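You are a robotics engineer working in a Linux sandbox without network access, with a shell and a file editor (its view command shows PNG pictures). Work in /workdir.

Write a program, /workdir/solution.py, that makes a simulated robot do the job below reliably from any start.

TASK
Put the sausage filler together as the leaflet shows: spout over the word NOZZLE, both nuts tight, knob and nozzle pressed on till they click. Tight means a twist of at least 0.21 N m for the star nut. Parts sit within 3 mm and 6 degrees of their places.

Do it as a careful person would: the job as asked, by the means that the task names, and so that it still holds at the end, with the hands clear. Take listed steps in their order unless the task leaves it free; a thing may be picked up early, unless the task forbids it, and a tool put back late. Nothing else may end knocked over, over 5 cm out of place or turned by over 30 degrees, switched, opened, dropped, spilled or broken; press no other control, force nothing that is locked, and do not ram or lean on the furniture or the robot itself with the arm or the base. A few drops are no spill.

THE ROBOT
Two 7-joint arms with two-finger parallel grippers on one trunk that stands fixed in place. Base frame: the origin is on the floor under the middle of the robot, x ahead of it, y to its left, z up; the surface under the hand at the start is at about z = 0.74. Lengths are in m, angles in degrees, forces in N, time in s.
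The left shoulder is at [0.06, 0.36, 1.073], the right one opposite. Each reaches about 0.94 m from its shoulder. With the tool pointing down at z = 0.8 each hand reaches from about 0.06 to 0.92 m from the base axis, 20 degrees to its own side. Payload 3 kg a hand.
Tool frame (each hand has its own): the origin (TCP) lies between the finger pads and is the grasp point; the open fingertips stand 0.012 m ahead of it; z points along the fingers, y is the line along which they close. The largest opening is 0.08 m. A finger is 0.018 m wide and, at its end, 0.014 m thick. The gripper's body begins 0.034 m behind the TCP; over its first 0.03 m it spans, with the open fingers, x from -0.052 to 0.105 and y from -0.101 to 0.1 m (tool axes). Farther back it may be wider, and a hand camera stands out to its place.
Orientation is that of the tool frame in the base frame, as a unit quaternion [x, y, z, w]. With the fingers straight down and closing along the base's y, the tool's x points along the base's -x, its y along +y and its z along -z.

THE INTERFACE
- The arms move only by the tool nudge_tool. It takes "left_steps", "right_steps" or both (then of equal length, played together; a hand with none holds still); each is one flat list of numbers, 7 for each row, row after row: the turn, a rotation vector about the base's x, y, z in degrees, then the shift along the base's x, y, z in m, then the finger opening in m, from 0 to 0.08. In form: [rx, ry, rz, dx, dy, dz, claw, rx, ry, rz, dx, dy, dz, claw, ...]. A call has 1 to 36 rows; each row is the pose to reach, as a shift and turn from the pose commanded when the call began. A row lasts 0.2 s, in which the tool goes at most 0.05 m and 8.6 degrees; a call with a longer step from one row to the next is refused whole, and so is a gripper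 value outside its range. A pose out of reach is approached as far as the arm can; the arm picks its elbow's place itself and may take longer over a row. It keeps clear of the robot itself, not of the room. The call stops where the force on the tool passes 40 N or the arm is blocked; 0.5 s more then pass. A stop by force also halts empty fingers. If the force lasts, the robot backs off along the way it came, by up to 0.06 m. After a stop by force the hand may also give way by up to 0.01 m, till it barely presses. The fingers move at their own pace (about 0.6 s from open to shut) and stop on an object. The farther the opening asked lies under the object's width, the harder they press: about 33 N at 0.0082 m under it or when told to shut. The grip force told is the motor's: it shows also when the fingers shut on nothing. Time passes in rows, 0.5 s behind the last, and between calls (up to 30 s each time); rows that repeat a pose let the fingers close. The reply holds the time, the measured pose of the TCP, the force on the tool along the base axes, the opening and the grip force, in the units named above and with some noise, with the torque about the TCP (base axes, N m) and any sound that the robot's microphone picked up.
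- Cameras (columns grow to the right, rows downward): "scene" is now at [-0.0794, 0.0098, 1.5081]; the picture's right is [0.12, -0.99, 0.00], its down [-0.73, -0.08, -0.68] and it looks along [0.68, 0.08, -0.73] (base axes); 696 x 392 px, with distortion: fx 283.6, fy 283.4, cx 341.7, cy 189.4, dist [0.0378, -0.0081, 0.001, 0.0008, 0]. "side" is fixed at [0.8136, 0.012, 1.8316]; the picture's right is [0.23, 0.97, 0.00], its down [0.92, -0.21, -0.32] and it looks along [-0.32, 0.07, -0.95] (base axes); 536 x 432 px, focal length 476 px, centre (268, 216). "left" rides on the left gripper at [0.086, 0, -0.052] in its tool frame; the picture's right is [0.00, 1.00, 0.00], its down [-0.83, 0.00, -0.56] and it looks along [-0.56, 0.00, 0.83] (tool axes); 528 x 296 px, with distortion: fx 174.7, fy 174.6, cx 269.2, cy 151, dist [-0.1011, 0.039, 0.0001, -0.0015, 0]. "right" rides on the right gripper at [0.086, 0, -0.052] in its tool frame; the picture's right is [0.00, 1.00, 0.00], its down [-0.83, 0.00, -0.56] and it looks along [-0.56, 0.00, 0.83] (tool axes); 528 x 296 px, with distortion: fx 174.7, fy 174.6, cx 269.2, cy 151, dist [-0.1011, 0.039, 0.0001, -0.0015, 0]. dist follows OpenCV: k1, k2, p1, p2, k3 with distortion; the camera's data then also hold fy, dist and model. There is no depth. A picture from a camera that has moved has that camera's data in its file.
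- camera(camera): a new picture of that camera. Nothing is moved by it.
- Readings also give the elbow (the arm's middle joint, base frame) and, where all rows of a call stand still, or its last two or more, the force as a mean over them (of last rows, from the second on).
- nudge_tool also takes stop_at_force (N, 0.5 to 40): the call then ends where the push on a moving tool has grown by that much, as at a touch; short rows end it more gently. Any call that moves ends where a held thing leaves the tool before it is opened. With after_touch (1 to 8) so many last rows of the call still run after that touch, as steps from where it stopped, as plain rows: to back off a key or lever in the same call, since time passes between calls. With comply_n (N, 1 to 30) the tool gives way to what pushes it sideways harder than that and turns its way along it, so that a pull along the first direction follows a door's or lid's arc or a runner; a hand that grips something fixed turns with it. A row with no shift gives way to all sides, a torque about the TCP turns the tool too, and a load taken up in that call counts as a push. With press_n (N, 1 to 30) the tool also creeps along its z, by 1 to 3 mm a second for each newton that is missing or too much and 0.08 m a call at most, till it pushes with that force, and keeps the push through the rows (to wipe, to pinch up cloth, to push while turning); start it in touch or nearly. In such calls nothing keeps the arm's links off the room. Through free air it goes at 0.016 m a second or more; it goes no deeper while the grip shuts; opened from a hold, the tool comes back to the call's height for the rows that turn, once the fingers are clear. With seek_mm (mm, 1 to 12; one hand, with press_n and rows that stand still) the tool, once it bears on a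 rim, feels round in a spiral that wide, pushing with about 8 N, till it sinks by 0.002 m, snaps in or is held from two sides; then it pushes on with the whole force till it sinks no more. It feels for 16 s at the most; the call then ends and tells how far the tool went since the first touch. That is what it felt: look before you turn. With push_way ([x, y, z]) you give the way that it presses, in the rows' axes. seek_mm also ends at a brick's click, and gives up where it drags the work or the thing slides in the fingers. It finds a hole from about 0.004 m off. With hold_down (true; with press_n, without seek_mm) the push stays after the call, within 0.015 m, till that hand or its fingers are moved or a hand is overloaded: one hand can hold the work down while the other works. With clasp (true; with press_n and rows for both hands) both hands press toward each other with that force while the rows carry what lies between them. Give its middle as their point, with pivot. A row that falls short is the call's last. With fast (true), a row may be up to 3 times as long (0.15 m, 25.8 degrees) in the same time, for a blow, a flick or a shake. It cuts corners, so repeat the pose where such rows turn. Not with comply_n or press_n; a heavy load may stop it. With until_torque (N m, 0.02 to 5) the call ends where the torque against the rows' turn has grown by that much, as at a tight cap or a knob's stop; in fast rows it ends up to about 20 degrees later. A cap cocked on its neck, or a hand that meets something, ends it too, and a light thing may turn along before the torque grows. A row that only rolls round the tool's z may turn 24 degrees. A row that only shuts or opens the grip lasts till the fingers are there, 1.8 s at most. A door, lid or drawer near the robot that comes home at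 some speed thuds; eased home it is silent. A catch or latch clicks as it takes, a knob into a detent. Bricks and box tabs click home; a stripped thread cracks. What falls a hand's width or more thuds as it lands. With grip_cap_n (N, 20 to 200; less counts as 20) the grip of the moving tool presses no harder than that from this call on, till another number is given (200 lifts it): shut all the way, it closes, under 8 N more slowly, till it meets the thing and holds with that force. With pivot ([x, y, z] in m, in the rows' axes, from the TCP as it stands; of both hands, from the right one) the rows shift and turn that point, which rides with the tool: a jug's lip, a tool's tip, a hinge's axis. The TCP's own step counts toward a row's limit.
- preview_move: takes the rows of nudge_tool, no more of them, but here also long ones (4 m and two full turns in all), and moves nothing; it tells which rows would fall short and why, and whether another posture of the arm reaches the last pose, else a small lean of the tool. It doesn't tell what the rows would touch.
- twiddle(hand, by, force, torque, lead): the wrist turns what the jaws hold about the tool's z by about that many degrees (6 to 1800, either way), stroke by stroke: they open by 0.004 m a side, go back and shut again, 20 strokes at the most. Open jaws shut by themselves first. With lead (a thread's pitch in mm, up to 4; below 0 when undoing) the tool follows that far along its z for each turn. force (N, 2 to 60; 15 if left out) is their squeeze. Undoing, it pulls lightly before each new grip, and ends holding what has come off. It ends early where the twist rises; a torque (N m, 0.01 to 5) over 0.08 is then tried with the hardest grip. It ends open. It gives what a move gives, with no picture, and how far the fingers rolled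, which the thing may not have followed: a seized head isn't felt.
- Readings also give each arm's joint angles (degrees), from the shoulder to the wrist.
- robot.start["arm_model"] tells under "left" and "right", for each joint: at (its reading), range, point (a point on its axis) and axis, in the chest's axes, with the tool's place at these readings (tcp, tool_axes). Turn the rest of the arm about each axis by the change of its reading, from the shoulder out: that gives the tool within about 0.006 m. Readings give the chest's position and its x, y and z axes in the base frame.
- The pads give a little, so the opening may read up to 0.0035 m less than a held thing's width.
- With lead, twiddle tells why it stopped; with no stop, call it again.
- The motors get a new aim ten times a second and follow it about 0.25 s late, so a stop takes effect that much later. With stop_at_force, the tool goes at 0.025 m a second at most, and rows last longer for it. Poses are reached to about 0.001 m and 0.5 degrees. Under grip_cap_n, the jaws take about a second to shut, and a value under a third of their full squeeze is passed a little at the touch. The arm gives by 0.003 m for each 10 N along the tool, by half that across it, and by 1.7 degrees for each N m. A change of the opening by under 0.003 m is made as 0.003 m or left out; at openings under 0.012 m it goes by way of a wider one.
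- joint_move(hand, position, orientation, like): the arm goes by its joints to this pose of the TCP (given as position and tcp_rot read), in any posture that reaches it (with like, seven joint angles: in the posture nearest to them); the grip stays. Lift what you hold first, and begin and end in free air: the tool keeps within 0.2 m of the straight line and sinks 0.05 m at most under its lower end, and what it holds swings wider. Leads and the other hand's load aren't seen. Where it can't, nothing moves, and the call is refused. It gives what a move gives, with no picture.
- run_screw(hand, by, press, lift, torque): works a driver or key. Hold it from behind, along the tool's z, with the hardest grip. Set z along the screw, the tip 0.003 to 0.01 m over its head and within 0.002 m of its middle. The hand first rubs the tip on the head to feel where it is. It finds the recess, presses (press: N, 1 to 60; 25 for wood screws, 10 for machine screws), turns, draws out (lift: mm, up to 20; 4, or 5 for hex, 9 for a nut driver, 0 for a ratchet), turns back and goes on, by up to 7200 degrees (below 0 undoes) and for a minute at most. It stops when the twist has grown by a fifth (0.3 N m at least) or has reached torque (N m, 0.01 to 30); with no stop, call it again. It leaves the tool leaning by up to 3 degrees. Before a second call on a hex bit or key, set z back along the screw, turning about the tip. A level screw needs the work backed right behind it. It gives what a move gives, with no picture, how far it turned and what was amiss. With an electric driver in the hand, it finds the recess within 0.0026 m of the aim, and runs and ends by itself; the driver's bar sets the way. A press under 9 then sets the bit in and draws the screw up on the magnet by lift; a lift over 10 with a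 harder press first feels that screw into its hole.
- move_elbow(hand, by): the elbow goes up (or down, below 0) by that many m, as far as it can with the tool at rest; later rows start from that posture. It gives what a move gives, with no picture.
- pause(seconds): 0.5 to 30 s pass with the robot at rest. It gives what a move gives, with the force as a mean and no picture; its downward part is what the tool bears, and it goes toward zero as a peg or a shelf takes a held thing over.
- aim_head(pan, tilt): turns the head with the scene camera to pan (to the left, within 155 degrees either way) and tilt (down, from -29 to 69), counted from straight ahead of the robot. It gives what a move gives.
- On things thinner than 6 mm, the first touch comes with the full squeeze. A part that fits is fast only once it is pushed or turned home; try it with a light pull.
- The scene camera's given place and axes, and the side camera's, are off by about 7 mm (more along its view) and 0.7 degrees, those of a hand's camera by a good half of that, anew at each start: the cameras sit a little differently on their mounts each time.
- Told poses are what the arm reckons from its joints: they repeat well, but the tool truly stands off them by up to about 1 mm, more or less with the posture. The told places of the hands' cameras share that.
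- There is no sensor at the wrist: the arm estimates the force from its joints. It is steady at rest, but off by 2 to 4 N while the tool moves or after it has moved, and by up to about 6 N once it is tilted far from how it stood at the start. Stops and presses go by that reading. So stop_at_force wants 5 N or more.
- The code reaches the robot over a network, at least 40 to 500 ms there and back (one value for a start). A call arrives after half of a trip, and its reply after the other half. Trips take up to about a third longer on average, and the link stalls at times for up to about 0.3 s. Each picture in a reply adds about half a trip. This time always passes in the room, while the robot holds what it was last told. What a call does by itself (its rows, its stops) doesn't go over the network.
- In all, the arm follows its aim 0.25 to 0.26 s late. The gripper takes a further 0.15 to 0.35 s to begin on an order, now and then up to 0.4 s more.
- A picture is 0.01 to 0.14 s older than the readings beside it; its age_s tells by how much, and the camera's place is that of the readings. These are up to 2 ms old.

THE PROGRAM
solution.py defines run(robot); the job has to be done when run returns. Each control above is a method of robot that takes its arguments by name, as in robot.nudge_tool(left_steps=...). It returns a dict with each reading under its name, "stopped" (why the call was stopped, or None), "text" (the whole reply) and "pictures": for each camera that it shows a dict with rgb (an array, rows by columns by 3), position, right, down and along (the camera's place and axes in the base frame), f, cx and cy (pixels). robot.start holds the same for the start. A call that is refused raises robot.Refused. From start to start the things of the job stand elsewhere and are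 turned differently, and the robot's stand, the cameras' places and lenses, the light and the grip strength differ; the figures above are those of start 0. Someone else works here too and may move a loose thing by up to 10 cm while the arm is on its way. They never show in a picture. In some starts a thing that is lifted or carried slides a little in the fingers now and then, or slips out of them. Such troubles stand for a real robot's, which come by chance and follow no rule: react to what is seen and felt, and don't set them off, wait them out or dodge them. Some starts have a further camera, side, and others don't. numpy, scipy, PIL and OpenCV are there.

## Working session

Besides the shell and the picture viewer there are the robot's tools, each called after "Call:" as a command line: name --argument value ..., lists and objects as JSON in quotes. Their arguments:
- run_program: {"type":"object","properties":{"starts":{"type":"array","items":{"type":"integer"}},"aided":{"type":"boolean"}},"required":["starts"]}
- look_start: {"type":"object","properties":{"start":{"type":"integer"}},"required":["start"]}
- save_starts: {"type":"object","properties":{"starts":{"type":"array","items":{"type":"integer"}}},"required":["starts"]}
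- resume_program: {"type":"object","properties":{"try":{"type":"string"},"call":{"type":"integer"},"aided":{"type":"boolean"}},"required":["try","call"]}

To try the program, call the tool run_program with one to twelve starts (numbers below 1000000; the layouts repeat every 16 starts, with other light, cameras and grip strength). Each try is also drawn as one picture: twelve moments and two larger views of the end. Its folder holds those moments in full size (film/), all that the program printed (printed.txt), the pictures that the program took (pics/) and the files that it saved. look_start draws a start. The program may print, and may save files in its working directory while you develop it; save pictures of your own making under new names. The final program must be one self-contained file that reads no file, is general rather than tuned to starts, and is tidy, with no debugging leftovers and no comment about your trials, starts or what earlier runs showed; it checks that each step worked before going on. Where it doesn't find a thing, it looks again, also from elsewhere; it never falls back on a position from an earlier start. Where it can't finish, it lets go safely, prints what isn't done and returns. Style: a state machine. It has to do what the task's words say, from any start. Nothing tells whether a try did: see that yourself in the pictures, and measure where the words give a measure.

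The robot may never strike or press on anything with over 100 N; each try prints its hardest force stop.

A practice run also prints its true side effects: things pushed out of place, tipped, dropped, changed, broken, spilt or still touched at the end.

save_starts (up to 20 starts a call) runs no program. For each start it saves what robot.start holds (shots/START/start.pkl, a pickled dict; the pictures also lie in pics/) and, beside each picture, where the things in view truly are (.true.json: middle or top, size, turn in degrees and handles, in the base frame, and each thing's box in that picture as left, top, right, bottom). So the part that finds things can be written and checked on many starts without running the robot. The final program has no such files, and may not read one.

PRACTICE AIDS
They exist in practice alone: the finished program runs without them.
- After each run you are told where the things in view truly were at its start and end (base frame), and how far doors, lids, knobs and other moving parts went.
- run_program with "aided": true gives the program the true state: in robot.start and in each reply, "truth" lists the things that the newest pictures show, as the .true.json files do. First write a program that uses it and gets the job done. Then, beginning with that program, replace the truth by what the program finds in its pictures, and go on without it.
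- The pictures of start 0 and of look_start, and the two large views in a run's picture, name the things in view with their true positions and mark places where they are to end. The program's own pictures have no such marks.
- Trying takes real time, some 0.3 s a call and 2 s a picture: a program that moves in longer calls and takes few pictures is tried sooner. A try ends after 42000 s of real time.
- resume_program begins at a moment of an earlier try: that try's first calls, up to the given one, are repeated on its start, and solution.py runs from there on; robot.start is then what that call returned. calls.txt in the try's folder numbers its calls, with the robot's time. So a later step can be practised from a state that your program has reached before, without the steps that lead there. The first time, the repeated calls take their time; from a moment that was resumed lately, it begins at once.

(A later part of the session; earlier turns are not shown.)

```bash
cd /workdir && cat src/00_head.py src/10_shapes.py src/15_parts.py src/20_view.py
```

```text
"""Assembles the sausage filler with two arms, guided by the hand cameras and by touch.

Lengths are in metres and angles in degrees; a pose is a 4 x 4 matrix in the base frame.
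Every part has its own frame: the origin in the middle of its foot, z along its axis.
"""
import copy
import itertools
import math
from collections import Counter, namedtuple
from enum import Enum, auto

import cv2
import numpy as np
from scipy.spatial import cKDTree
from scipy.spatial.transform import Rotation

MM = 0.001
EX, EY, EZ = np.eye(3)


# ---------------------------------------------------------------- geometry

def unit(v):
    v = np.asarray(v, float)
    return v / np.maximum(np.linalg.norm(v, axis=-1, keepdims=True), 1e-12)


def turn(axis, degrees):
    return Rotation.from_rotvec(unit(axis) * math.radians(degrees)).as_matrix()


def rotvec(matrix):
    return Rotation.from_matrix(matrix).as_rotvec()


def pose(position=(0, 0, 0), rotation=None):
    out = np.eye(4)
    out[:3, 3] = position
    if rotation is not None:
        out[:3, :3] = rotation
    return out


def rigid(t):
    """The pose without the rounding errors that its rotation has gathered."""
    return pose(t[:3, 3], Rotation.from_matrix(t[:3, :3]).as_matrix())


def inverse(t):
    return pose(-t[:3, :3].T @ t[:3, 3], t[:3, :3].T)


def apply(t, points):
    return np.asarray(points, float) @ t[:3, :3].T + t[:3, 3]


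def shifted(t, shift):
    return pose(t[:3, 3] + shift, t[:3, :3])


def raised(t, by):
    return shifted(t, EZ * by)


def turned(t, rotation, about):
    return pose(about + rotation @ (t[:3, 3] - about), rotation @ t[:3, :3])


def spun(t, degrees):
    """The pose turned about its own z."""
    return t @ pose(rotation=turn(EZ, degrees))


def angle(a, b):
    return math.degrees(math.acos(np.clip(unit(a) @ unit(b), -1, 1)))


def turn_between(a, b):
    return math.degrees(np.linalg.norm(rotvec(a[:3, :3] @ b[:3, :3].T)))


def swing(a, b):
    """The shortest rotation that takes direction a to direction b."""
    axis = np.cross(a, b)
    if np.linalg.norm(axis) < 1e-9:
        axis = np.cross(a, EX if abs(unit(a)[0]) < 0.9 else EY)
    return turn(axis, angle(a, b))


def frame_of(y, z):
    return np.array([np.cross(y, z), y, z]).T


def heading(v):
    return math.degrees(math.atan2(v[1], v[0]))


def level(degrees):
    return np.array([math.cos(math.radians(degrees)), math.sin(math.radians(degrees)), 0.0])


def wrap(degrees, period=360.0):
    return (degrees + period / 2) % period - period / 2


def flat(v):
    return math.hypot(v[0], v[1])


# ---------------------------------------------------------------- shapes

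class Lathe:
    """A solid swept round z from a closed profile of (radius, height) in mm, counter-clockwise.

    `outline` gives a section other than a circle, as (x, y) points for radius 1.
    A lathe that is not `solid` only lends its edges, as the rim of a hole does.
    """
    CELL = 0.25 * MM

    def __init__(self, profile, outline=None, frame=None, solid=True, paint=None):
        self.profile = np.array(profile, float) * MM
        self.frame = np.eye(4) if frame is None else frame
        self.back = inverse(self.frame)
        self.solid, self.paint, self.round = solid, paint, outline is None
        if outline is None:
            a = np.linspace(-np.pi, np.pi, 48, endpoint=False)
            outline = np.c_[np.cos(a), np.sin(a)]
        self.outline = np.asarray(outline, float)
        self.low, self.high = self.profile[:, 1].min(), self.profile[:, 1].max()
        self.reach = self.profile[:, 0].max() * np.linalg.norm(self.outline, axis=1).max()
        dense = np.concatenate([np.linspace(a, b, 40) for a, b in
                                zip(self.outline, np.roll(self.outline, -1, 0))])
        self.scale = np.interp(np.linspace(-np.pi, np.pi, 721), np.arctan2(dense[:, 1], dense[:, 0]),
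                               np.linalg.norm(dense, axis=1), period=2 * np.pi)
        cells = np.round((self.profile - [0, self.low]) / self.CELL).astype(np.int32)
        self.mask = np.zeros((cells[:, 1].max() + 1, cells[:, 0].max() + 2), np.uint8)
        cv2.fillPoly(self.mask, [cells], 1)

    def inside(self, points):
        p = apply(self.back, points)
        r = np.hypot(p[..., 0], p[..., 1])
        if not self.round:
            r = r / self.scale[((np.arctan2(p[..., 1], p[..., 0]) + np.pi) * 360 / np.pi).astype(int)]
        col = np.minimum((r / self.CELL + 0.5).astype(int), self.mask.shape[1] - 1)
        row = np.clip(((p[..., 2] - self.low) / self.CELL + 0.5).astype(int), 0, self.mask.shape[0] - 1)
        return (self.mask[row, col] > 0) & (p[..., 2] > self.low) & (p[..., 2] < self.high)

    def blocks(self, points, eye):
        """Which points this solid hides from the eye."""
        ray = unit(eye - points)
        p, d = apply(self.back, points), ray @ self.back[:3, :3].T
        a = np.maximum(d[:, 0] ** 2 + d[:, 1] ** 2, 1e-9)
        b = (p[:, 0] * d[:, 0] + p[:, 1] * d[:, 1]) / a
        half = np.sqrt(np.maximum(b * b - (p[:, 0] ** 2 + p[:, 1] ** 2 - self.reach ** 2) / a, 0))
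        dz = np.where(np.abs(d[:, 2]) < 1e-6, 1e-6, d[:, 2])
        z0, z1 = (self.low - p[:, 2]) / dz, (self.high - p[:, 2]) / dz
        start = np.maximum(np.maximum(-b - half, np.minimum(z0, z1)), 0.0)
        end = np.minimum(-b + half, np.maximum(z0, z1))
        met = np.flatnonzero(end > start + 1e-4)
        hidden = np.zeros(len(points), bool)
        if len(met):
            t = start[met, None] + (end - start)[met, None] * np.linspace(0.02, 0.98, 20)
            hidden[met] = self.inside(points[met, None] + t[..., None] * ray[met, None]).any(1)
        return hidden

    def samples(self, step):
        """Points along the mesh's edges (place, tangent, two face normals, crease) and on its faces."""
        v = np.dstack([self.profile[:, :1] * self.outline[:, 0], self.profile[:, :1] * self.outline[:, 1],
                       np.repeat(self.profile[:, 1:], len(self.outline), 1)])
        v = apply(self.frame, v)
        up, on = np.roll(v, -1, 0), np.roll(v, -1, 1)
        across = np.cross(np.roll(up, -1, 1) - v, up - on)
        area = np.linalg.norm(across, axis=2) / 2
        normal = unit(across)
        edges = []
        for end, other in ((on, np.roll(normal, 1, 0)), (up, np.roll(normal, 1, 1))):
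            a, b, n, m = (x.reshape(-1, 3) for x in (v, end, normal, other))
            length, cos = np.linalg.norm(b - a, axis=1), np.sum(n * m, 1)
            length[(np.linalg.norm(n, axis=1) < 0.5) | (np.linalg.norm(m, axis=1) < 0.5) | (cos > 0.99999)] = 0
            if end is up:
                length = length.reshape(area.shape).T.ravel()
                a, b, n, m = (x.reshape(*area.shape, 3).transpose(1, 0, 2).reshape(-1, 3) for x in (a, b, n, m))
                cos = np.sum(n * m, 1)
            total = np.cumsum(length)
            at = np.arange(step / 2, total[-1], step)
            i = np.searchsorted(total, at)
            share = ((total[i] - at) / length[i])[:, None]
            edges.append(np.c_[b[i] + (a[i] - b[i]) * share, unit(b[i] - a[i]), n[i], m[i], cos[i] < 0.8])
        total = np.cumsum(area.ravel())
        i = np.searchsorted(total, np.arange(0, total[-1], (2 * step) ** 2) + 1e-12)
        share = (np.arange(len(i)) * 0.618 % 1)[:, None]
        a, b = ((v + on) / 2).reshape(-1, 3), ((up + np.roll(up, -1, 1)) / 2).reshape(-1, 3)
        return np.vstack(edges), np.c_[a[i] + (b[i] - a[i]) * share, normal.reshape(-1, 3)[i]]


class Shape:
    """A rigid part made of lathes, with the edges and faces that a camera can see of it."""

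    def __init__(self, lathes, step=1.5 * MM):
        self.lathes = lathes
        sampled = [lathe.samples(step) for lathe in lathes]
        edges = np.vstack([e for e, _ in sampled])
        self.points, self.tangent, self.face_a, self.face_b = (edges[:, k:k + 3] for k in (0, 3, 6, 9))
        self.crease = edges[:, 12] > 0
        self.hole = np.concatenate([np.full(len(e), not lathe.solid) for lathe, (e, _) in zip(lathes, sampled)])
        self.skin = np.vstack([f for lathe, (_, f) in zip(lathes, sampled) if lathe.solid])
        self.painted = np.vstack([f for lathe, (_, f) in zip(lathes, sampled) if lathe.paint] or [self.skin])
        low, high = self.points.min(0), self.points.max(0)
        self.middle, self.radius = (low + high) / 2, np.linalg.norm(high - low) / 2
        self.cloud = self.points[np.unique(np.round(self.points / (4 * MM)), axis=0, return_index=True)[1]]
        self.low, self.high = low, high

    def blocks(self, points, eye):
        hidden = np.zeros(len(points), bool)
        for lathe in self.lathes:
            if lathe.solid:
                hidden |= lathe.blocks(points, eye)
        return hidden

    def contour(self, eye, most):
        """Points and tangents of the edges seen from the eye, and which of them are silhouette."""
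        ray = eye - self.points
        a, b = np.sum(ray * self.face_a, 1) > 0, np.sum(ray * self.face_b, 1) > 0
        i = np.flatnonzero((a != b) | (self.crease & a))
        i = i[::max(1, round(len(i) / most))]
        lifted = self.points[i] + 0.5 * MM * (unit(self.face_a[i] + self.face_b[i]) + unit(ray[i]))
        i = i[~self.blocks(lifted, eye)]
        return self.points[i], self.tangent[i], (a != b)[i] & ~self.hole[i]


def in_sight(points, eye, others):
    """Which points none of the other (shape, pose)s hides from the eye."""
    seen = np.ones(len(points), bool)
    for shape, place in others:
        i = np.flatnonzero(seen)
        ray, to = unit(eye - points[i]), apply(place, shape.middle) - points[i]
        i = i[np.linalg.norm(np.cross(ray, to), axis=1) < shape.radius]
        if len(i):
            back = inverse(place)
            from_here, p = apply(back, eye), apply(back, points[i])
            seen[i] = ~shape.blocks(p + unit(from_here - p) * MM, from_here)
    return seen


class Assembly:
    """Several (shape, pose)s that a camera takes for one shape, in the frame of the first."""

    def __init__(self, members):
        self.members = [(shape, inverse(members[0][1]) @ place) for shape, place in members]
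        self.middle = members[0][0].middle

    def contour(self, eye, most):
        found = []
        for k, (shape, place) in enumerate(self.members):
            points, tangents, rim = shape.contour(apply(inverse(place), eye), most if k == 0 else most // 2)
            points = apply(place, points)
            seen = in_sight(points, eye, self.members[:k] + self.members[k + 1:])
            found.append((points[seen], tangents[seen] @ place[:3, :3].T, rim[seen]))
        return tuple(np.concatenate(column) for column in zip(*found))


def ring(inner, outer, low, high):
    return [(inner, low), (outer, low), (outer, high), (inner, high)]


def rounded(half_x, half_y, corner):
    """A rectangle with rounded corners, for a lathe of radius half_x."""
    out = []
    for k, (sx, sy) in enumerate(((1, 1), (-1, 1), (-1, -1), (1, -1))):
        a = np.radians(90 * k + np.linspace(0, 90, 7))
        out.append(np.c_[sx * (half_x - corner) + corner * np.cos(a), sy * (half_y - corner) + corner * np.sin(a)])
    return np.vstack(out) / half_x


def at_mm(x, y, z=0.0, rotation=None):
    return pose(np.array([x, y, z]) * MM, rotation)


def lobes(count, depth):
    a = np.linspace(-np.pi, np.pi, 60, endpoint=False)
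    r = 1 - depth * (1 - np.cos(count * a)) / 2
    return np.c_[r * np.cos(a), r * np.sin(a)]


ROD_Y = 55.0
PLATE_TOP = 14 * MM
BOWL = Lathe([(0, 0), (28, 0), (28, 29), (34.2, 32.4), (34.5, 47), (32.6, 47), (30.5, 42), (30.5, 33.5),
              (22.2, 33.5), (22.2, 31), (7.6, 13), (0, 13)], paint=True)
SPOUT = Lathe([(6, 27), (10, 27), (10, 38), (8.5, 38), (8.5, 55.5), (6, 55.5)], frame=at_mm(0, 0, 18.5, turn(EY, -90)))
SHAPES = {
    "stand": Shape([Lathe(ring(0, 54.8, 3, 14.3), rounded(55, 90, 14), paint=True),
                    Lathe(ring(29.8, 35.2, 14, 19))]
                   + [Lathe(ring(0, 3.9, 20, 188), frame=at_mm(0, y)) for y in (-ROD_Y, ROD_Y)], 3 * MM),
    "head": Shape([BOWL, SPOUT], 2 * MM),
    "bowl": Shape([BOWL], 4 * MM),
    "spout": Shape([SPOUT]),
    "ring": Shape([Lathe(ring(22.6, 30, 0, 5))], 2 * MM),
    "barrel": Shape([Lathe(ring(26.7, 29.9, 0, 105))], 3 * MM),
    "plunger": Shape([Lathe(ring(0, 26, 0.5, 15), paint=True), Lathe(ring(0, 4.9, 15, 167))], 2 * MM),
    "rod": Shape([Lathe(ring(0, 4.9, 15, 167))], 2 * MM),
    "bar": Shape([Lathe(ring(0, 18, 0, 12), rounded(18, 70, 7))]
                 + [Lathe(ring(0, r, 11.9, 12), frame=at_mm(0, y), solid=False)
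                    for y, r in ((-ROD_Y, 5), (0, 10.5), (ROD_Y, 5))], 2 * MM),
    "bush": Shape([Lathe([(5.1, 0), (8.9, 0), (9.9, 1.5), (9.9, 10), (13.9, 10), (13.9, 20), (5.1, 20)])], 1.2 * MM),
    "nut": Shape([Lathe([(0, 8), (14.5, 8), (16.7, 10), (16.7, 20.3), (15, 22), (0, 22)], lobes(5, 0.18), paint=True),
                  Lathe(ring(4, 8, 0, 8))], 1.2 * MM),
    "knob": Shape([Lathe([(5, 0), (12, 0), (12, 7), (20.3, 14.5), (22, 18.5), (22, 22.5), (20.5, 25.8), (17, 28), (11, 29.5), (0, 30), (0, 15),
                          (5, 15)])]),
    "nozzle": Shape([Lathe([(9.2, 0), (13, 0), (13, 19.4), (8.3, 43), (6.8, 85.2), (5.1, 85.2), (6, 43), (9.2, 20)])]),
    "holder": Shape([Lathe(ring(13.4, 20.7, 0, 12))]),
    "ring rests": Shape([Lathe(ring(0, 35, 0, 8), rounded(35, 3, 0.5), at_mm(0, y)) for y in (-12, 12)], 2 * MM),
    "bar rests": Shape([Lathe(ring(0, 32, 0, 14), rounded(32, 3, 0.5), at_mm(0, y)) for y in (-42, 42)], 2 * MM),
    "board": Shape([Lathe(ring(0, 160, -12, 0), rounded(160, 430, 14))], 8 * MM),
    "leaflet": Shape([Lathe(ring(0, 100, -210, 210), [(0.965, -0.88), (0, 1.77), (-0.965, -0.88)],
                            at_mm(0, 0, 88, turn(EX, 90)))], 8 * MM),
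}

# How each loose part looks: its tone (see tones_of), the tone's spread, and the tilts at which it can rest.
Looks = namedtuple("Looks", "tone spread rests")
LOOKS = {
    "stand": Looks((-0.2, 0.85, -0.03), (0.4, 0.3, 0.15), (0,)),
    "bar": Looks((-0.28, 0.74, 0.0), (0.35, 0.2, 0.12), (0,)),
    "ring": Looks((-0.08, 0.57, -0.57), (0.3, 0.14, 0.17), (0,)),
    "head": Looks((0.0, 0.05, -0.06), (0.4, 0.08, 0.1), (0, 85, 180)),
    "barrel": Looks((-0.6, 0.06, -0.07), (0.4, 0.14, 0.17), (0, 90)),
    "plunger": Looks((0.3, 0.06, -0.11), (0.25, 0.08, 0.11), (0, 98)),
    "nozzle": Looks((0.45, 0.05, -0.09), (0.22, 0.08, 0.09), (95, 105, 0)),
    "holder": Looks((-0.15, 0.02, 0.0), (0.35, 0.07, 0.07), (0,)),
    "knob": Looks((0.0, 0.28, -0.39), (0.3, 0.1, 0.14), (0, 60, 130, 180)),
    "bush": Looks((-0.23, 0.25, -0.82), (0.5, 0.13, 0.33), (0, 65, 90, 180)),
    "nut": Looks((-0.6, 0.08, -0.04), (0.35, 0.15, 0.16), (0, 60, 90, 180)),
}
LYING = {"barrel": 90.0, "nozzle": 95.5}
# In mm: the height at which a small part is widest.
WAIST = {"bush": 15, "nut": 15, "knob": 20.5}
PERIOD = {"head": 360.0, "bar": 180.0, "nut": 72.0}


# ---------------------------------------------------------------- pictures

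def sample(image, uv):
    shape = uv.shape[:-1]
    if uv.size == 0:
        return np.zeros(shape + image.shape[2:], np.float32)
    uv = uv.reshape(-1, 2).astype(np.float32)
    pad = -len(uv) % 256
    grid = np.vstack([uv, np.zeros((pad, 2), np.float32)]).reshape(-1, 256, 2)
    out = cv2.remap(image, grid, None, cv2.INTER_LINEAR, borderMode=cv2.BORDER_CONSTANT)
    return out.reshape(len(uv) + pad, -1)[:len(uv)].reshape(shape + image.shape[2:])


def tones_of(rgb):
    """Colours as log brightness, log red to green and log blue to green."""
    r, g, b = np.moveaxis(np.float32(rgb) + 8, -1, 0)
    return np.log(np.stack([(r + g + b) / 3, r / g, b / g], -1))


class View:
    """One picture with its camera, and the hand that carried it, if any."""

    def __init__(self, picture, mount=None, opening=None, grey=(0.0, 0.0, 0.0)):
        self.rgb = np.ascontiguousarray(picture["rgb"][..., :3])
        self.size = np.array(self.rgb.shape[1::-1])
        self.told_focal = np.array([picture["f"], picture.get("fy", picture["f"])], float)
        self.centre = np.array([picture["cx"], picture["cy"]], float) - 0.5
        self.dist = np.array(picture.get("dist", np.zeros(5)), float)
        u, _, vt = np.linalg.svd(np.array([picture["right"], picture["down"], picture["along"]], float).T)
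        self.told = pose(picture["position"], u @ vt)
        self.opening, self.grey = opening, np.array(grey, np.float32)
        self.tool = None if opening is None else self.told @ inverse(CAMERA)
        self.carried = []
        self._tensor = self._clear = None
        self.remount(np.zeros(7) if mount is None else mount)

    def remount(self, mount):
        """Corrects the told camera by a shift and a turn in its own axes and a share of its focal length."""
        self.pose = self.told @ pose(mount[:3], Rotation.from_rotvec(mount[3:6]).as_matrix())
        self.focal = self.told_focal * (1 + mount[6])
        self.eye = self.pose[:3, 3]

    def project(self, points):
        p = (points - self.eye) @ self.pose[:3, :3]
        ahead = p[..., 2] > 0.01
        x, y = (np.clip(p[..., k] / np.where(ahead, p[..., 2], 1.0), -3, 3) for k in (0, 1))
        k1, k2, p1, p2, k3 = self.dist
        rr = x * x + y * y
        radial = 1 + rr * (k1 + rr * (k2 + rr * k3))
        uv = np.stack([x * radial + 2 * p1 * x * y + p2 * (rr + 2 * x * x),
                       y * radial + p1 * (rr + 2 * y * y) + 2 * p2 * x * y], -1) * self.focal + self.centre
        uv[~ahead | (rr > 4.5)] = -999.0
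        return uv

    def shows(self, uv, margin=3):
        return np.all((uv > margin) & (uv < self.size - 1 - margin), -1)

    def rays(self, uv):
        """Directions through these pixels, in the camera's own axes, with z = 1."""
        lens = np.array([[self.focal[0], 0, self.centre[0]], [0, self.focal[1], self.centre[1]], [0, 0, 1]])
        xy = cv2.undistortPointsIter(np.asarray(uv, float).reshape(-1, 1, 2), lens, self.dist, None, None,
                                     (cv2.TERM_CRITERIA_COUNT, 30, 0)).reshape(-1, 2)
        return np.c_[xy, np.ones(len(xy))]

    @property
    def tensor(self):
        """The colour gradient's outer product relative to the local brightness, at twice the resolution."""
        if self._tensor is None:
            big = cv2.resize(self.rgb.astype(np.float32), None, fx=2, fy=2, interpolation=cv2.INTER_CUBIC)
            r, g, b = cv2.split(big)
            grey = cv2.GaussianBlur((r + g + b) / 3, (0, 0), 1.1)
            gain = 1 / (cv2.GaussianBlur(grey, (0, 0), 5) + 30)
            out = np.zeros(big.shape, np.float32)
            for channel in (grey, cv2.GaussianBlur(r - b, (0, 0), 1.6) * 0.8,
                            cv2.GaussianBlur(g - (r + b) / 2, (0, 0), 1.6) * 0.8):
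                gx, gy = (cv2.Sobel(channel, cv2.CV_32F, dx, 1 - dx) * gain / 4 for dx in (1, 0))
                out += cv2.merge([gx * gx, gx * gy, gy * gy])
            self._tensor = out
        return self._tensor

    @property
    def clear(self):
        """The picture's pixels that the fingers leave free."""
        if self._clear is None:
            uv = np.dstack(np.meshgrid(*(np.arange(1.5, n, 4) for n in self.size)))
            hidden = self.behind_fingers(apply(self.pose, self.rays(uv))).reshape(uv.shape[:2])
            free = cv2.erode(np.float32(~hidden), np.ones((3, 3)))
            self._clear = cv2.resize(free, tuple(int(n) for n in self.size))
        return self._clear

    def tones(self, points):
        """The tones at these points, less that of the board's grey."""
        return tones_of(sample(self.rgb, self.project(points))) - self.grey

    def edge(self, uv, normal):
        """How strong an edge runs through each pixel across the given normal."""
        j = sample(self.tensor, uv * 2 + 0.5)
        nx, ny = normal[..., 0], normal[..., 1]
        across = j[..., 0] * nx * nx + 2 * j[..., 1] * nx * ny + j[..., 2] * ny * ny
        return np.sqrt(np.maximum(3 * across - 2 * (j[..., 0] + j[..., 2]), 0))

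    def behind_fingers(self, points):
        hidden = np.zeros(len(points), bool)
        if self.tool is None:
            return hidden
        back = inverse(self.tool)
        p, eye = apply(back, points), apply(back, self.eye)
        for side in (1, -1):
            for (y0, z0), (y1, z1), thick, half in FINGER_LINKS:
                along = unit([0, side * (y1 - y0), z1 - z0])
                axes = np.array([EX, np.cross(along, EX), along])
                middle = np.array([0, side * (self.opening / 2 + (y0 + y1) / 2), (z0 + z1) / 2])
                extent = np.array([half, thick / 2, math.hypot(y1 - y0, z1 - z0) / 2])
                a, d = (p - middle) @ axes.T, (eye - p) @ axes.T + 1e-9
                t0, t1 = (-extent - a) / d, (extent - a) / d
                hidden |= np.maximum(np.minimum(t0, t1).max(1), 0) < np.minimum(np.maximum(t0, t1).min(1), 1)
        return hidden

    def sees(self, points, others=()):
        """Which points lie in the picture, hidden neither by the hand and its load nor by the other (shape, pose)s."""
        seen = self.shows(self.project(points)) & ~self.behind_fingers(points)
        seen[seen] = in_sight(points[seen], self.eye, [*self.carried, *others])
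        return seen

    def normals(self, points, tangents):
        uv = self.project(points)
        along = self.project(points + tangents * 1e-4) - uv
        return uv, unit(along[:, ::-1] * [1, -1])

    def match(self, uv, normal, reach):
        """Offsets along the normals to the best edges nearby, and how far each may be trusted."""
        step = 0.5 if reach > 2 else 0.25
        offsets = np.arange(-reach - step, reach + 1.5 * step, step)
        strength = self.edge(uv[:, None] + offsets[:, None] * normal[:, None], normal[:, None])
        left, mid, right = strength[:, :-2], strength[:, 1:-1], strength[:, 2:]
        merit = mid / (mid + EDGE) * ((mid >= left) & (mid > right))
        merit = merit ** 2 * np.exp(-0.5 * (offsets[1:-1] / (0.6 * reach)) ** 2)
        rows, k = np.arange(len(uv)), merit.argmax(1)
        left, mid, right = left[rows, k], mid[rows, k], right[rows, k]
        fine = np.clip((right - left) / np.maximum(2 * (2 * mid - left - right), 1e-9), -0.5, 0.5)
        return offsets[k + 1] + fine * step, (mid / (mid + EDGE)) ** 2 * (merit[rows, k] > 0)


EDGE = 0.05
CAMERA = pose([0.0863, 0.0, -0.052], np.array([EY, unit([-0.827, 0, -0.5622]), unit([-0.5622, 0, 0.827])]).T)
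FINGER_LINKS = [((0.0070, -0.0087), (0.0070, 0.0115), 0.0156, 0.0098),
                ((0.0120, -0.0055), (0.0240, -0.0295), 0.0080, 0.0110),
                ((0.0130, -0.0255), (0.0130, -0.0435), 0.0280, 0.0110)]


def outline_in(view, shape, place, others, most):
    """The part's edges that this view shows: points, pixels, normals and which are silhouette."""
    points, tangents, rim = shape.contour(apply(inverse(place), view.eye), most)
    points, tangents = apply(place, points), tangents @ place[:3, :3].T
    keep = view.sees(points, others) & (np.abs(np.sum(unit(view.eye - points) * tangents, 1)) < 0.97)
    return (points[keep], *view.normals(points[keep], tangents[keep]), rim[keep])


def leeway(shift, degrees, axes=None):
    """The information matrix of a pose known to these spreads along and about the axes."""
    spread = np.r_[np.broadcast_to(shift, 3), np.radians(np.broadcast_to(degrees, 3))]
    frame = np.kron(np.eye(2), np.eye(3) if axes is None else axes)
    return frame @ np.diag(spread ** -2.0) @ frame.T


def fit(shape, guess, views, prior, others=(), reaches=(5, 4, 3, 2, 1.5, 1.2), most=240, pivot=None):
    """Moves the part from the guess till its edges lie on those in the views."""
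    pivot = shape.middle if pivot is None else pivot
    place = guess
    for reach in reaches:
        centre = apply(place, pivot)
        away = np.r_[centre - apply(guess, pivot), rotvec(place[:3, :3] @ guess[:3, :3].T)]
        rows, misses, trusts = [], [], []
        for view in views:
            points, uv, normal, _ = outline_in(view, shape, place, others, most)
            if len(points) < 6:
                continue
            miss, trust = view.match(uv, normal, reach)
            slope = np.stack([np.sum((view.project(points + 1e-4 * e) - uv) * normal, 1) for e in np.eye(3)], 1) * 1e4
            rows.append(np.c_[slope, np.cross(points - centre, slope)])
            misses.append(miss)
            trusts.append(trust)
        if not rows:
            break
        rows, misses, trusts = np.vstack(rows), np.concatenate(misses), np.concatenate(trusts)
        step = np.zeros(6)
        for _ in range(4):
            weight = trusts / (1 + ((misses - rows @ step) / (0.35 * reach)) ** 2) / max(reach / 1.5, 1) ** 2
            step = np.linalg.solve(rows.T * weight @ rows + prior, rows.T * weight @ misses - prior @ away)
        place = shifted(turned(place, Rotation.from_rotvec(step[3:]).as_matrix(), centre), step[:3])
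    return rigid(place)


def agreement(shape, place, views, others=(), most=240):
    """From 0 to 1: how much of the part's visible edge lies on edges in the views."""
    total = count = 0.0
    for view in views:
        points, uv, normal, rim = outline_in(view, shape, place, others, most)
        if len(points):
            miss, trust = view.match(uv, normal, 1.5)
            weight = np.where(rim, 1.0, 0.5)
            total += np.sum(weight * np.sqrt(trust) * np.exp(-0.5 * (miss / 0.8) ** 2))
            count += weight.sum()
    return total / (count + 5)
```

```bash
cd /workdir && cat src/25_calib.py src/30_scene.py
```

```text
# ---------------------------------------------------------------- calibration

FINGER_EDGES = [((8.7, 8.3, -5.95), (8.7, 3.1, -5.95), 6), ((8.7, 9.38, -3.7), (8.7, 9.28, 6.8), 14),
                ((8.7, 13.5, 9.1), (8.7, 3.1, 9.1), 9), ((8.7, 14.31, 7.1), (8.7, 14.4, -2.3), 14),
                ((8.9, 16.1, -7.2), (9.9, 24.0, -20.6), 16), ((-8.7, 3.7, -5.95), (-8.7, 7.3, -5.95), 4)]
MOUNT_SPREAD = np.array([3 * MM, 3 * MM, 6 * MM, 0.005, 0.005, 0.005, 0.006])
# The table's height and the board's thickness.
BOARD_TOP = 0.74 + 12.5 * MM


def finger_edges(view):
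    """The fingers' sharp edges, as points and tangents in the base frame."""
    points, tangents = [], []
    for a, b, count in FINGER_EDGES:
        for mirror in ([1, 1, 1], [1, -1, 1]):
            points.append((np.linspace(a, b, count) * MM + EY * view.opening / 2) * mirror)
            tangents.append(np.tile(unit(np.subtract(b, a)) * mirror, (count, 1)))
    return apply(view.tool, np.vstack(points)), np.vstack(tangents) @ view.tool[:3, :3].T


def lattice(*spans):
    """All combinations from (reach, step) spans about zero."""
    axes = [np.arange(-round(reach / step), round(reach / step) + 1) * step for reach, step in spans]
    return np.stack(np.meshgrid(*axes, indexing="ij"), -1).reshape(-1, len(axes))


def edge_votes(view, points, normal, shifts):
    """For each shift of the points, the edge strength that they collect."""
    strength = view.edge(view.project(points + shifts[:, None]), normal)
    return (strength / (strength + EDGE)).sum(1)


def rough_mount(views):
    """The camera's shift on its mount, from where the fingers show."""
    shifts = lattice((9 * MM, 0.9 * MM), (9 * MM, 0.9 * MM), (17 * MM, 1.7 * MM))
    votes = np.zeros(len(shifts))
    for view in views:
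        points, tangents = (x[::2] for x in finger_edges(view))
        votes += edge_votes(view, points, view.normals(points, tangents)[1], -shifts @ view.pose[:3, :3].T)
    return np.r_[shifts[votes.argmax()], np.zeros(4)]


def calibrate(groups, mounts, stand):
    """Fits the hand cameras' mounts and the stand's place together, to the fingers' and the stand's edges."""
    mounts = np.array(mounts)
    count = mounts.size + 4
    for reach in (4, 3, 2, 2, 1.5, 1.5, 1.2):
        spread = np.r_[np.tile(MOUNT_SPREAD, len(groups)), 0.05, 0.05, 0.3 * MM, 0.5]
        normal_matrix = np.diag(spread ** -2.0)
        pull = -np.r_[mounts.ravel(), 0, 0, stand[2, 3] - BOARD_TOP, 0] / spread ** 2
        for k, views in enumerate(groups):
            for view in views:
                view.remount(mounts[k])
                fingers, tangents = finger_edges(view)
                uv, normal = view.normals(fingers, tangents)
                points, stand_uv, stand_normal, _ = outline_in(view, SHAPES["stand"], stand, (), 300)
                points, uv, normal = np.vstack([fingers, points]), np.vstack([uv, stand_uv]), np.vstack([normal, stand_normal])
                on_stand = np.arange(len(points)) >= len(fingers)
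                miss, trust = view.match(uv, normal, reach)
                weight = trust * view.shows(uv) * np.where(on_stand, 0.3, 1.0) / (1 + (miss / (0.35 * reach)) ** 2)
                rows = np.zeros((len(points), count))
                for i, move in enumerate((EX, EY, EZ, np.cross(EZ, points - stand[:3, 3]))):
                    rows[:, i - 4] = np.sum((view.project(points + 1e-5 * move) - uv) * normal, 1) * 1e5 * on_stand
                for i, change in enumerate(np.eye(7) * 1e-5):
                    view.remount(mounts[k] + change)
                    rows[:, 7 * k + i] = np.sum((view.project(points) - uv) * normal, 1) * 1e5
                normal_matrix += rows.T * weight @ rows
                pull += rows.T * weight @ miss
        step = np.linalg.solve(normal_matrix, pull)
        mounts = mounts + step[:-4].reshape(mounts.shape)
        stand = pose(stand[:3, 3] + step[-4:-1], turn(EZ, math.degrees(step[-1])) @ stand[:3, :3])
    for mount, views in zip(mounts, groups):
        for view in views:
            view.remount(mount)
    return mounts, stand


def rough_rectangle(layers, views, height, half, cell):
    """Where the rectangle of these half sizes lies that the layers (one for each view) mark, and how well (0 to 1)."""
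    x, y = np.meshgrid(np.arange(0.1, 1.1, cell), np.arange(-0.8, 0.8, cell), indexing="ij")
    points = np.dstack([x, y, np.full_like(x, height)])
    marked = np.sort([sample(np.float32(layer), view.project(points)) for layer, view in zip(layers, views)], 0)[-2:].mean(0)
    around = lattice(*[(math.hypot(*half) + 0.03, cell)] * 2, (0, 1))
    best = (-1.0, None)
    for yaw in np.arange(-90, 90, 0.45 / max(half)):
        beyond = np.max(np.abs(around @ turn(EZ, yaw))[:, :2] - half, 1).reshape(math.isqrt(len(around)), -1)
        inner, outer = beyond < 0, (beyond >= 0) & (beyond < 0.02)
        score = cv2.filter2D(marked, -1, np.float32(inner / inner.sum() - outer / outer.sum()))
        cell_at = np.unravel_index(score.argmax(), score.shape)
        if score[cell_at] > best[0]:
            best = (float(score[cell_at]), pose(points[cell_at], turn(EZ, yaw)))
    return best


def rough_stand(views, floor):
    """Where the stand's red plate lies on a floor of about this height, and how well it shows."""
    layers = [np.clip((r / (g + 8) - 1.35) / 0.3, 0, 1) * (b > 0.72 * g) * (r > 1.05 * b)
              for r, g, b in (cv2.split(np.float32(view.rgb)) for view in views)]
    score, plate = rough_rectangle(layers, views, floor + PLATE_TOP, SHAPES["stand"].high[:2], 3 * MM)
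    return score, shifted(plate, -EZ * PLATE_TOP)


def find_board(views, stand):
    """The board is what has the grey of the stand's surroundings."""
    layers = [np.linalg.norm((tones_of(view.rgb) - view.grey) / (0.55, 0.14, 0.14), axis=2) < 1 for view in views]
    shape, height = SHAPES["board"], stand[2, 3]
    board = rough_rectangle(layers, views, height, shape.high[:2], 8 * MM)[1]
    board = search(shape, [spun(board, yaw) for yaw in (-1, 0, 1)], views, lattice((0.03, 0.003), (0.03, 0.003), (0, 1)))[0]
    return fit(shape, board, views, leeway([0.01, 0.01, 1e-5], [0.01, 0.01, 2]))


def find_leaflet(views, board):
    """The leaflet stands on the table somewhere behind the board."""
    shape = SHAPES["leaflet"]
    behind = board @ pose([SHAPES["board"].high[0] + shape.high[0] + 0.07, 0, SHAPES["board"].low[2]])
    guesses = [spun(behind, yaw) for yaw in range(-20, 21, 2)]
    leaflet = search(shape, guesses, views[::2], lattice((0.08, 0.004), (0.132, 0.006), (0, 1)), most=60)[0]
    return fit(shape, leaflet, views, leeway([0.01, 0.01, 0.001], [0.1, 0.1, 2]))


def facing_the_word(views, stand):
    """The stand's pose with its -x toward the white word NOZZLE on the plate."""
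    def whiteness(place):
        points = apply(place, lattice((4 * MM, MM), (20 * MM, MM), (0, 1)) + [-45 * MM, 0, PLATE_TOP])
        return -np.mean(np.vstack([view.tones(points[view.sees(points)]) for view in views])[:, 1])

    return max((stand, spun(stand, 180)), key=whiteness)


def search(shape, guesses, views, shifts, others=(), most=90):
    """Each guess at its best shift, ranked by the edge strength under its outline."""
    ranked = []
    for place in guesses:
        votes, count = np.zeros(len(shifts)), 5
        for view in views:
            points, _, normal, _ = outline_in(view, shape, place, others, most)
            if len(points):
                votes += edge_votes(view, points, normal, shifts)
                count += len(points)
        ranked.append((votes.max() / count, shifted(place, shifts[votes.argmax()])))
    return [place for _, place in sorted(ranked, key=lambda found: -found[0])]


# ---------------------------------------------------------------- room to move

def box(x0, x1, y0, y1, z0, z1):
    """A box from its bounds in mm, as the pose of its middle and its half extents."""
    return at_mm((x0 + x1) / 2, (y0 + y1) / 2, (z0 + z1) / 2), np.abs([x1 - x0, y1 - y0, z1 - z0]) * MM / 2


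def drum(radius, z0, z1, frame=np.eye(4)):
    """A cylinder along the frame's z, in mm. It serves wherever a box does."""
    return frame @ at_mm(0, 0, (z0 + z1) / 2), np.array([radius, abs(z1 - z0) / 2]) * MM


def placed(t, boxes):
    return [(t @ middle, half) for middle, half in boxes]


def gap(points, boxes):
    """The least distance from the points to the boxes, below zero inside them; 0.05 at the most."""
    least = 0.05
    for middle, half in boxes:
        out = np.abs((points - middle[:3, 3]) @ middle[:3, :3])
        out = (out if len(half) == 3 else np.c_[np.hypot(out[:, 0], out[:, 1]), out[:, 2]]) - half
        far = out.max(1)
        near = far < least
        if near.any():
            least = min(least, np.min(np.linalg.norm(np.maximum(out[near], 0), axis=1) + np.minimum(far[near], 0)))
    return least


def wires(boxes):
    """Points along the boxes' edges."""
    return np.vstack([apply(middle, BOX_EDGES * half if len(half) == 3 else DRUM_EDGES * half[[0, 0, 1]])
                      for middle, half in boxes])


BOX_EDGES = np.unique([np.roll([s, a, b], k) for k in range(3) for a in (-1, 1) for b in (-1, 1)
                       for s in np.linspace(-1, 1, 7)], axis=0)
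DRUM_EDGES = np.array([level(a) + EZ * z for a in range(0, 360, 20) for z in (-1, 0, 1)])
FINGERTIP = 12 * MM
FINGER_BOXES = [(-9, 9, 0, 15, -5, 12), (-10, 10, 0, 22, -14, -5), (-11, 11, 0, 27, -42, -14)]
HAND_BOXES = [box(-17, 17, -102, 102, -46, -34.5), box(-26, 26, -102, 102, -92, -44), box(-32, 32, -102, 102, -105, -88),
              box(-52, 0, -16, 16, -92, -45), box(74, 107, -14, 14, -92, -49), box(0, 100, -14, 14, -110, -72),
              box(-45, 45, -90, 90, -150, -100)]
WRIST_BOXES = [drum(46, -295, -100), box(0, 88, -45, 45, -262, -158)]
FOREARM_BOXES = [drum(53, -50, 95, at_mm(0, 0, 0, turn(EX, -90))), drum(42, 95, 130, at_mm(0, 0, 0, turn(EX, -90))),
                 box(-42, 42, 40, 122, 0, 180), drum(58, 180, 330)]
# Nearer than this there is no table, only the robot itself.
TABLE_EDGE = 0.22
LEAFLET_FACE = (at_mm(-96.5, 0, 0, turn(EY, 20)) @ at_mm(15, 0, 141), np.array([15, 210, 141]) * MM)


class Thing:
    """A part or a fixture, where it was last seen."""

    def __init__(self, kind, place):
        self.kind, self.shape, self.pose = kind, SHAPES[kind], place
        self.sure, self.held, self.fell, self.tumbled = True, False, False, False
        self.failed = []

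    @property
    def middle(self):
        return apply(self.pose, self.shape.middle)

    @property
    def tilt(self):
        return angle(self.pose[:3, 2], EZ)

    @property
    def square(self):
        """Whether it stands or lies as it does on a level floor."""
        return self.tilt < 1 or abs(self.tilt - LYING.get(self.kind, 0)) < 0.5


def resting(kind, tilt, yaw, where=(0.0, 0.0, 0.0)):
    """The part at this tilt toward this heading, with its middle over the point and its lowest spot level with it."""
    shape = SHAPES[kind]
    rotation = turn(EZ, yaw) @ turn(EY, tilt) @ turn(EZ, 180 if tilt else 0)
    foot = np.r_[(rotation @ shape.middle)[:2], (shape.points @ rotation[2]).min()]
    return pose(np.asarray(where) - foot, rotation)


def robot_side_up(part):
    """The part's pose; for the barrel, which is the same either way round, the one that is easiest to stand up."""
    axis = part.pose[:3, 2]
    if part.kind == "barrel" and axis @ (EZ - 0.3 * EX) < 0:
        return part.pose @ pose(EZ * part.shape.high[2], turn(EX, 180))
    return part.pose


class Scene:
    """What is known of the work place."""

    def __init__(self, board, leaflet, stand):
        self.board, self.stand = board, Thing("stand", stand)
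        self.fixtures, self.loose, self.fitted = [Thing("leaflet", leaflet)], [], [self.stand]
        self.floors = placed(board, [box(-160, 160, -430, 430, -50, 0), box(-900, 900, -900, 900, -200, -12)])
        self.walls = placed(leaflet, [LEAFLET_FACE])
        self.board_top = board[2, 3]
        self.table_top = self.board_top + SHAPES["board"].low[2]
        self.rods_cleared = self.board_top + 0.215
        self.struck_at = self.board_top
        self.bounds = np.array([TABLE_EDGE, board[1, 3] - 0.6]), board[:2, 3] + [0.34, 0.6]

    def within_board(self, points):
        """How far the points lie within the board's edge, seen from above."""
        return np.min(SHAPES["board"].high[:2] - np.abs(apply(inverse(self.board), points)[..., :2]), -1)

    def others(self, *without):
        return [(thing.shape, thing.pose) for thing in self.fixtures + self.fitted + self.loose
                if thing.pose is not None and not thing.held and thing not in without]

    def cloud(self, *without):
        return np.vstack([apply(place, shape.cloud) for shape, place in self.others(*without)])

    def floor(self, point):
        return self.board_top if self.within_board(point) > 0 else self.table_top

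    def footing(self, kind, place):
        """How likely a part is to rest at this height: on the floor, up on something else, or hardly down in the floor."""
        over = apply(place, SHAPES[kind].cloud)[:, 2].min() - self.floor(apply(place, SHAPES[kind].middle))
        return 0.6 if over < -5 * MM else 0.85 if over > 5 * MM else 1.0

    def grounded(self, kind, place):
        """The pose of a part that stands upright or lies at length, set on the floor under it."""
        middle, tilt = apply(place, SHAPES[kind].middle), angle(place[:3, 2], EZ)
        floors = [self.floor(middle)]
        if abs(tilt - LYING.get(kind, -90)) < 4:
            lying = resting(kind, LYING[kind], heading(place[:3, 2]), (*middle[:2], floors[0]))
            return lying if np.linalg.norm(apply(lying, SHAPES[kind].middle) - middle) < 3.5 * MM else place
        if f"{kind} rests" in SHAPES:
            away = min([flat(thing.middle - middle) for thing in self.fixtures if thing.kind == f"{kind} rests"], default=0.02)
            floors = floors * bool(away > 0.01) + [self.board_top + SHAPES[f"{kind} rests"].high[2]] * bool(away < 0.05)
        rise = min(np.array(floors) - place[2, 3], key=abs)
        return raised(place, rise) if tilt < 1 and -6 * MM < rise < 4.5 * MM else place

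    def drop(self, part):
        """Takes it that the part has fallen from its pose to somewhere about there."""
        part.pose = raised(part.pose, self.board_top - apply(part.pose, part.shape.cloud)[:, 2].min())
        part.sure, part.fell, part.tumbled = False, True, True

    def unknown_top(self):
        """How high something may stand at a place that isn't known."""
        return max([self.struck_at] + [self.board_top + thing.shape.high[2] for thing in self.loose
                                       if not (thing.sure or thing.held)])

    def loose_top(self):
        """The height of the tallest loose part. An empty hand crosses above it, wherever it may stand by now."""
        return max([self.unknown_top()] + [apply(thing.pose, thing.shape.cloud)[:, 2].max() for thing in self.loose
                                           if thing.pose is not None])

    def base(self, step):
        return next(thing for thing in self.fitted if thing.kind == step.base)

    def seat(self, step):
        return self.base(step).pose @ step.seat

    def move_stand(self, place):
        change = place @ inverse(self.stand.pose)
        for thing in self.fitted:
            thing.pose = rigid(change @ thing.pose)

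    def after(self, steps, parts):
        """The scene as it will be once these parts are fitted."""
        later = copy.copy(self)
        later.loose, later.fitted = [thing for thing in self.loose if thing not in parts], list(self.fitted)
        for step in steps:
            later.fitted.append(Thing(step.kind, later.seat(step)))
        return later
```

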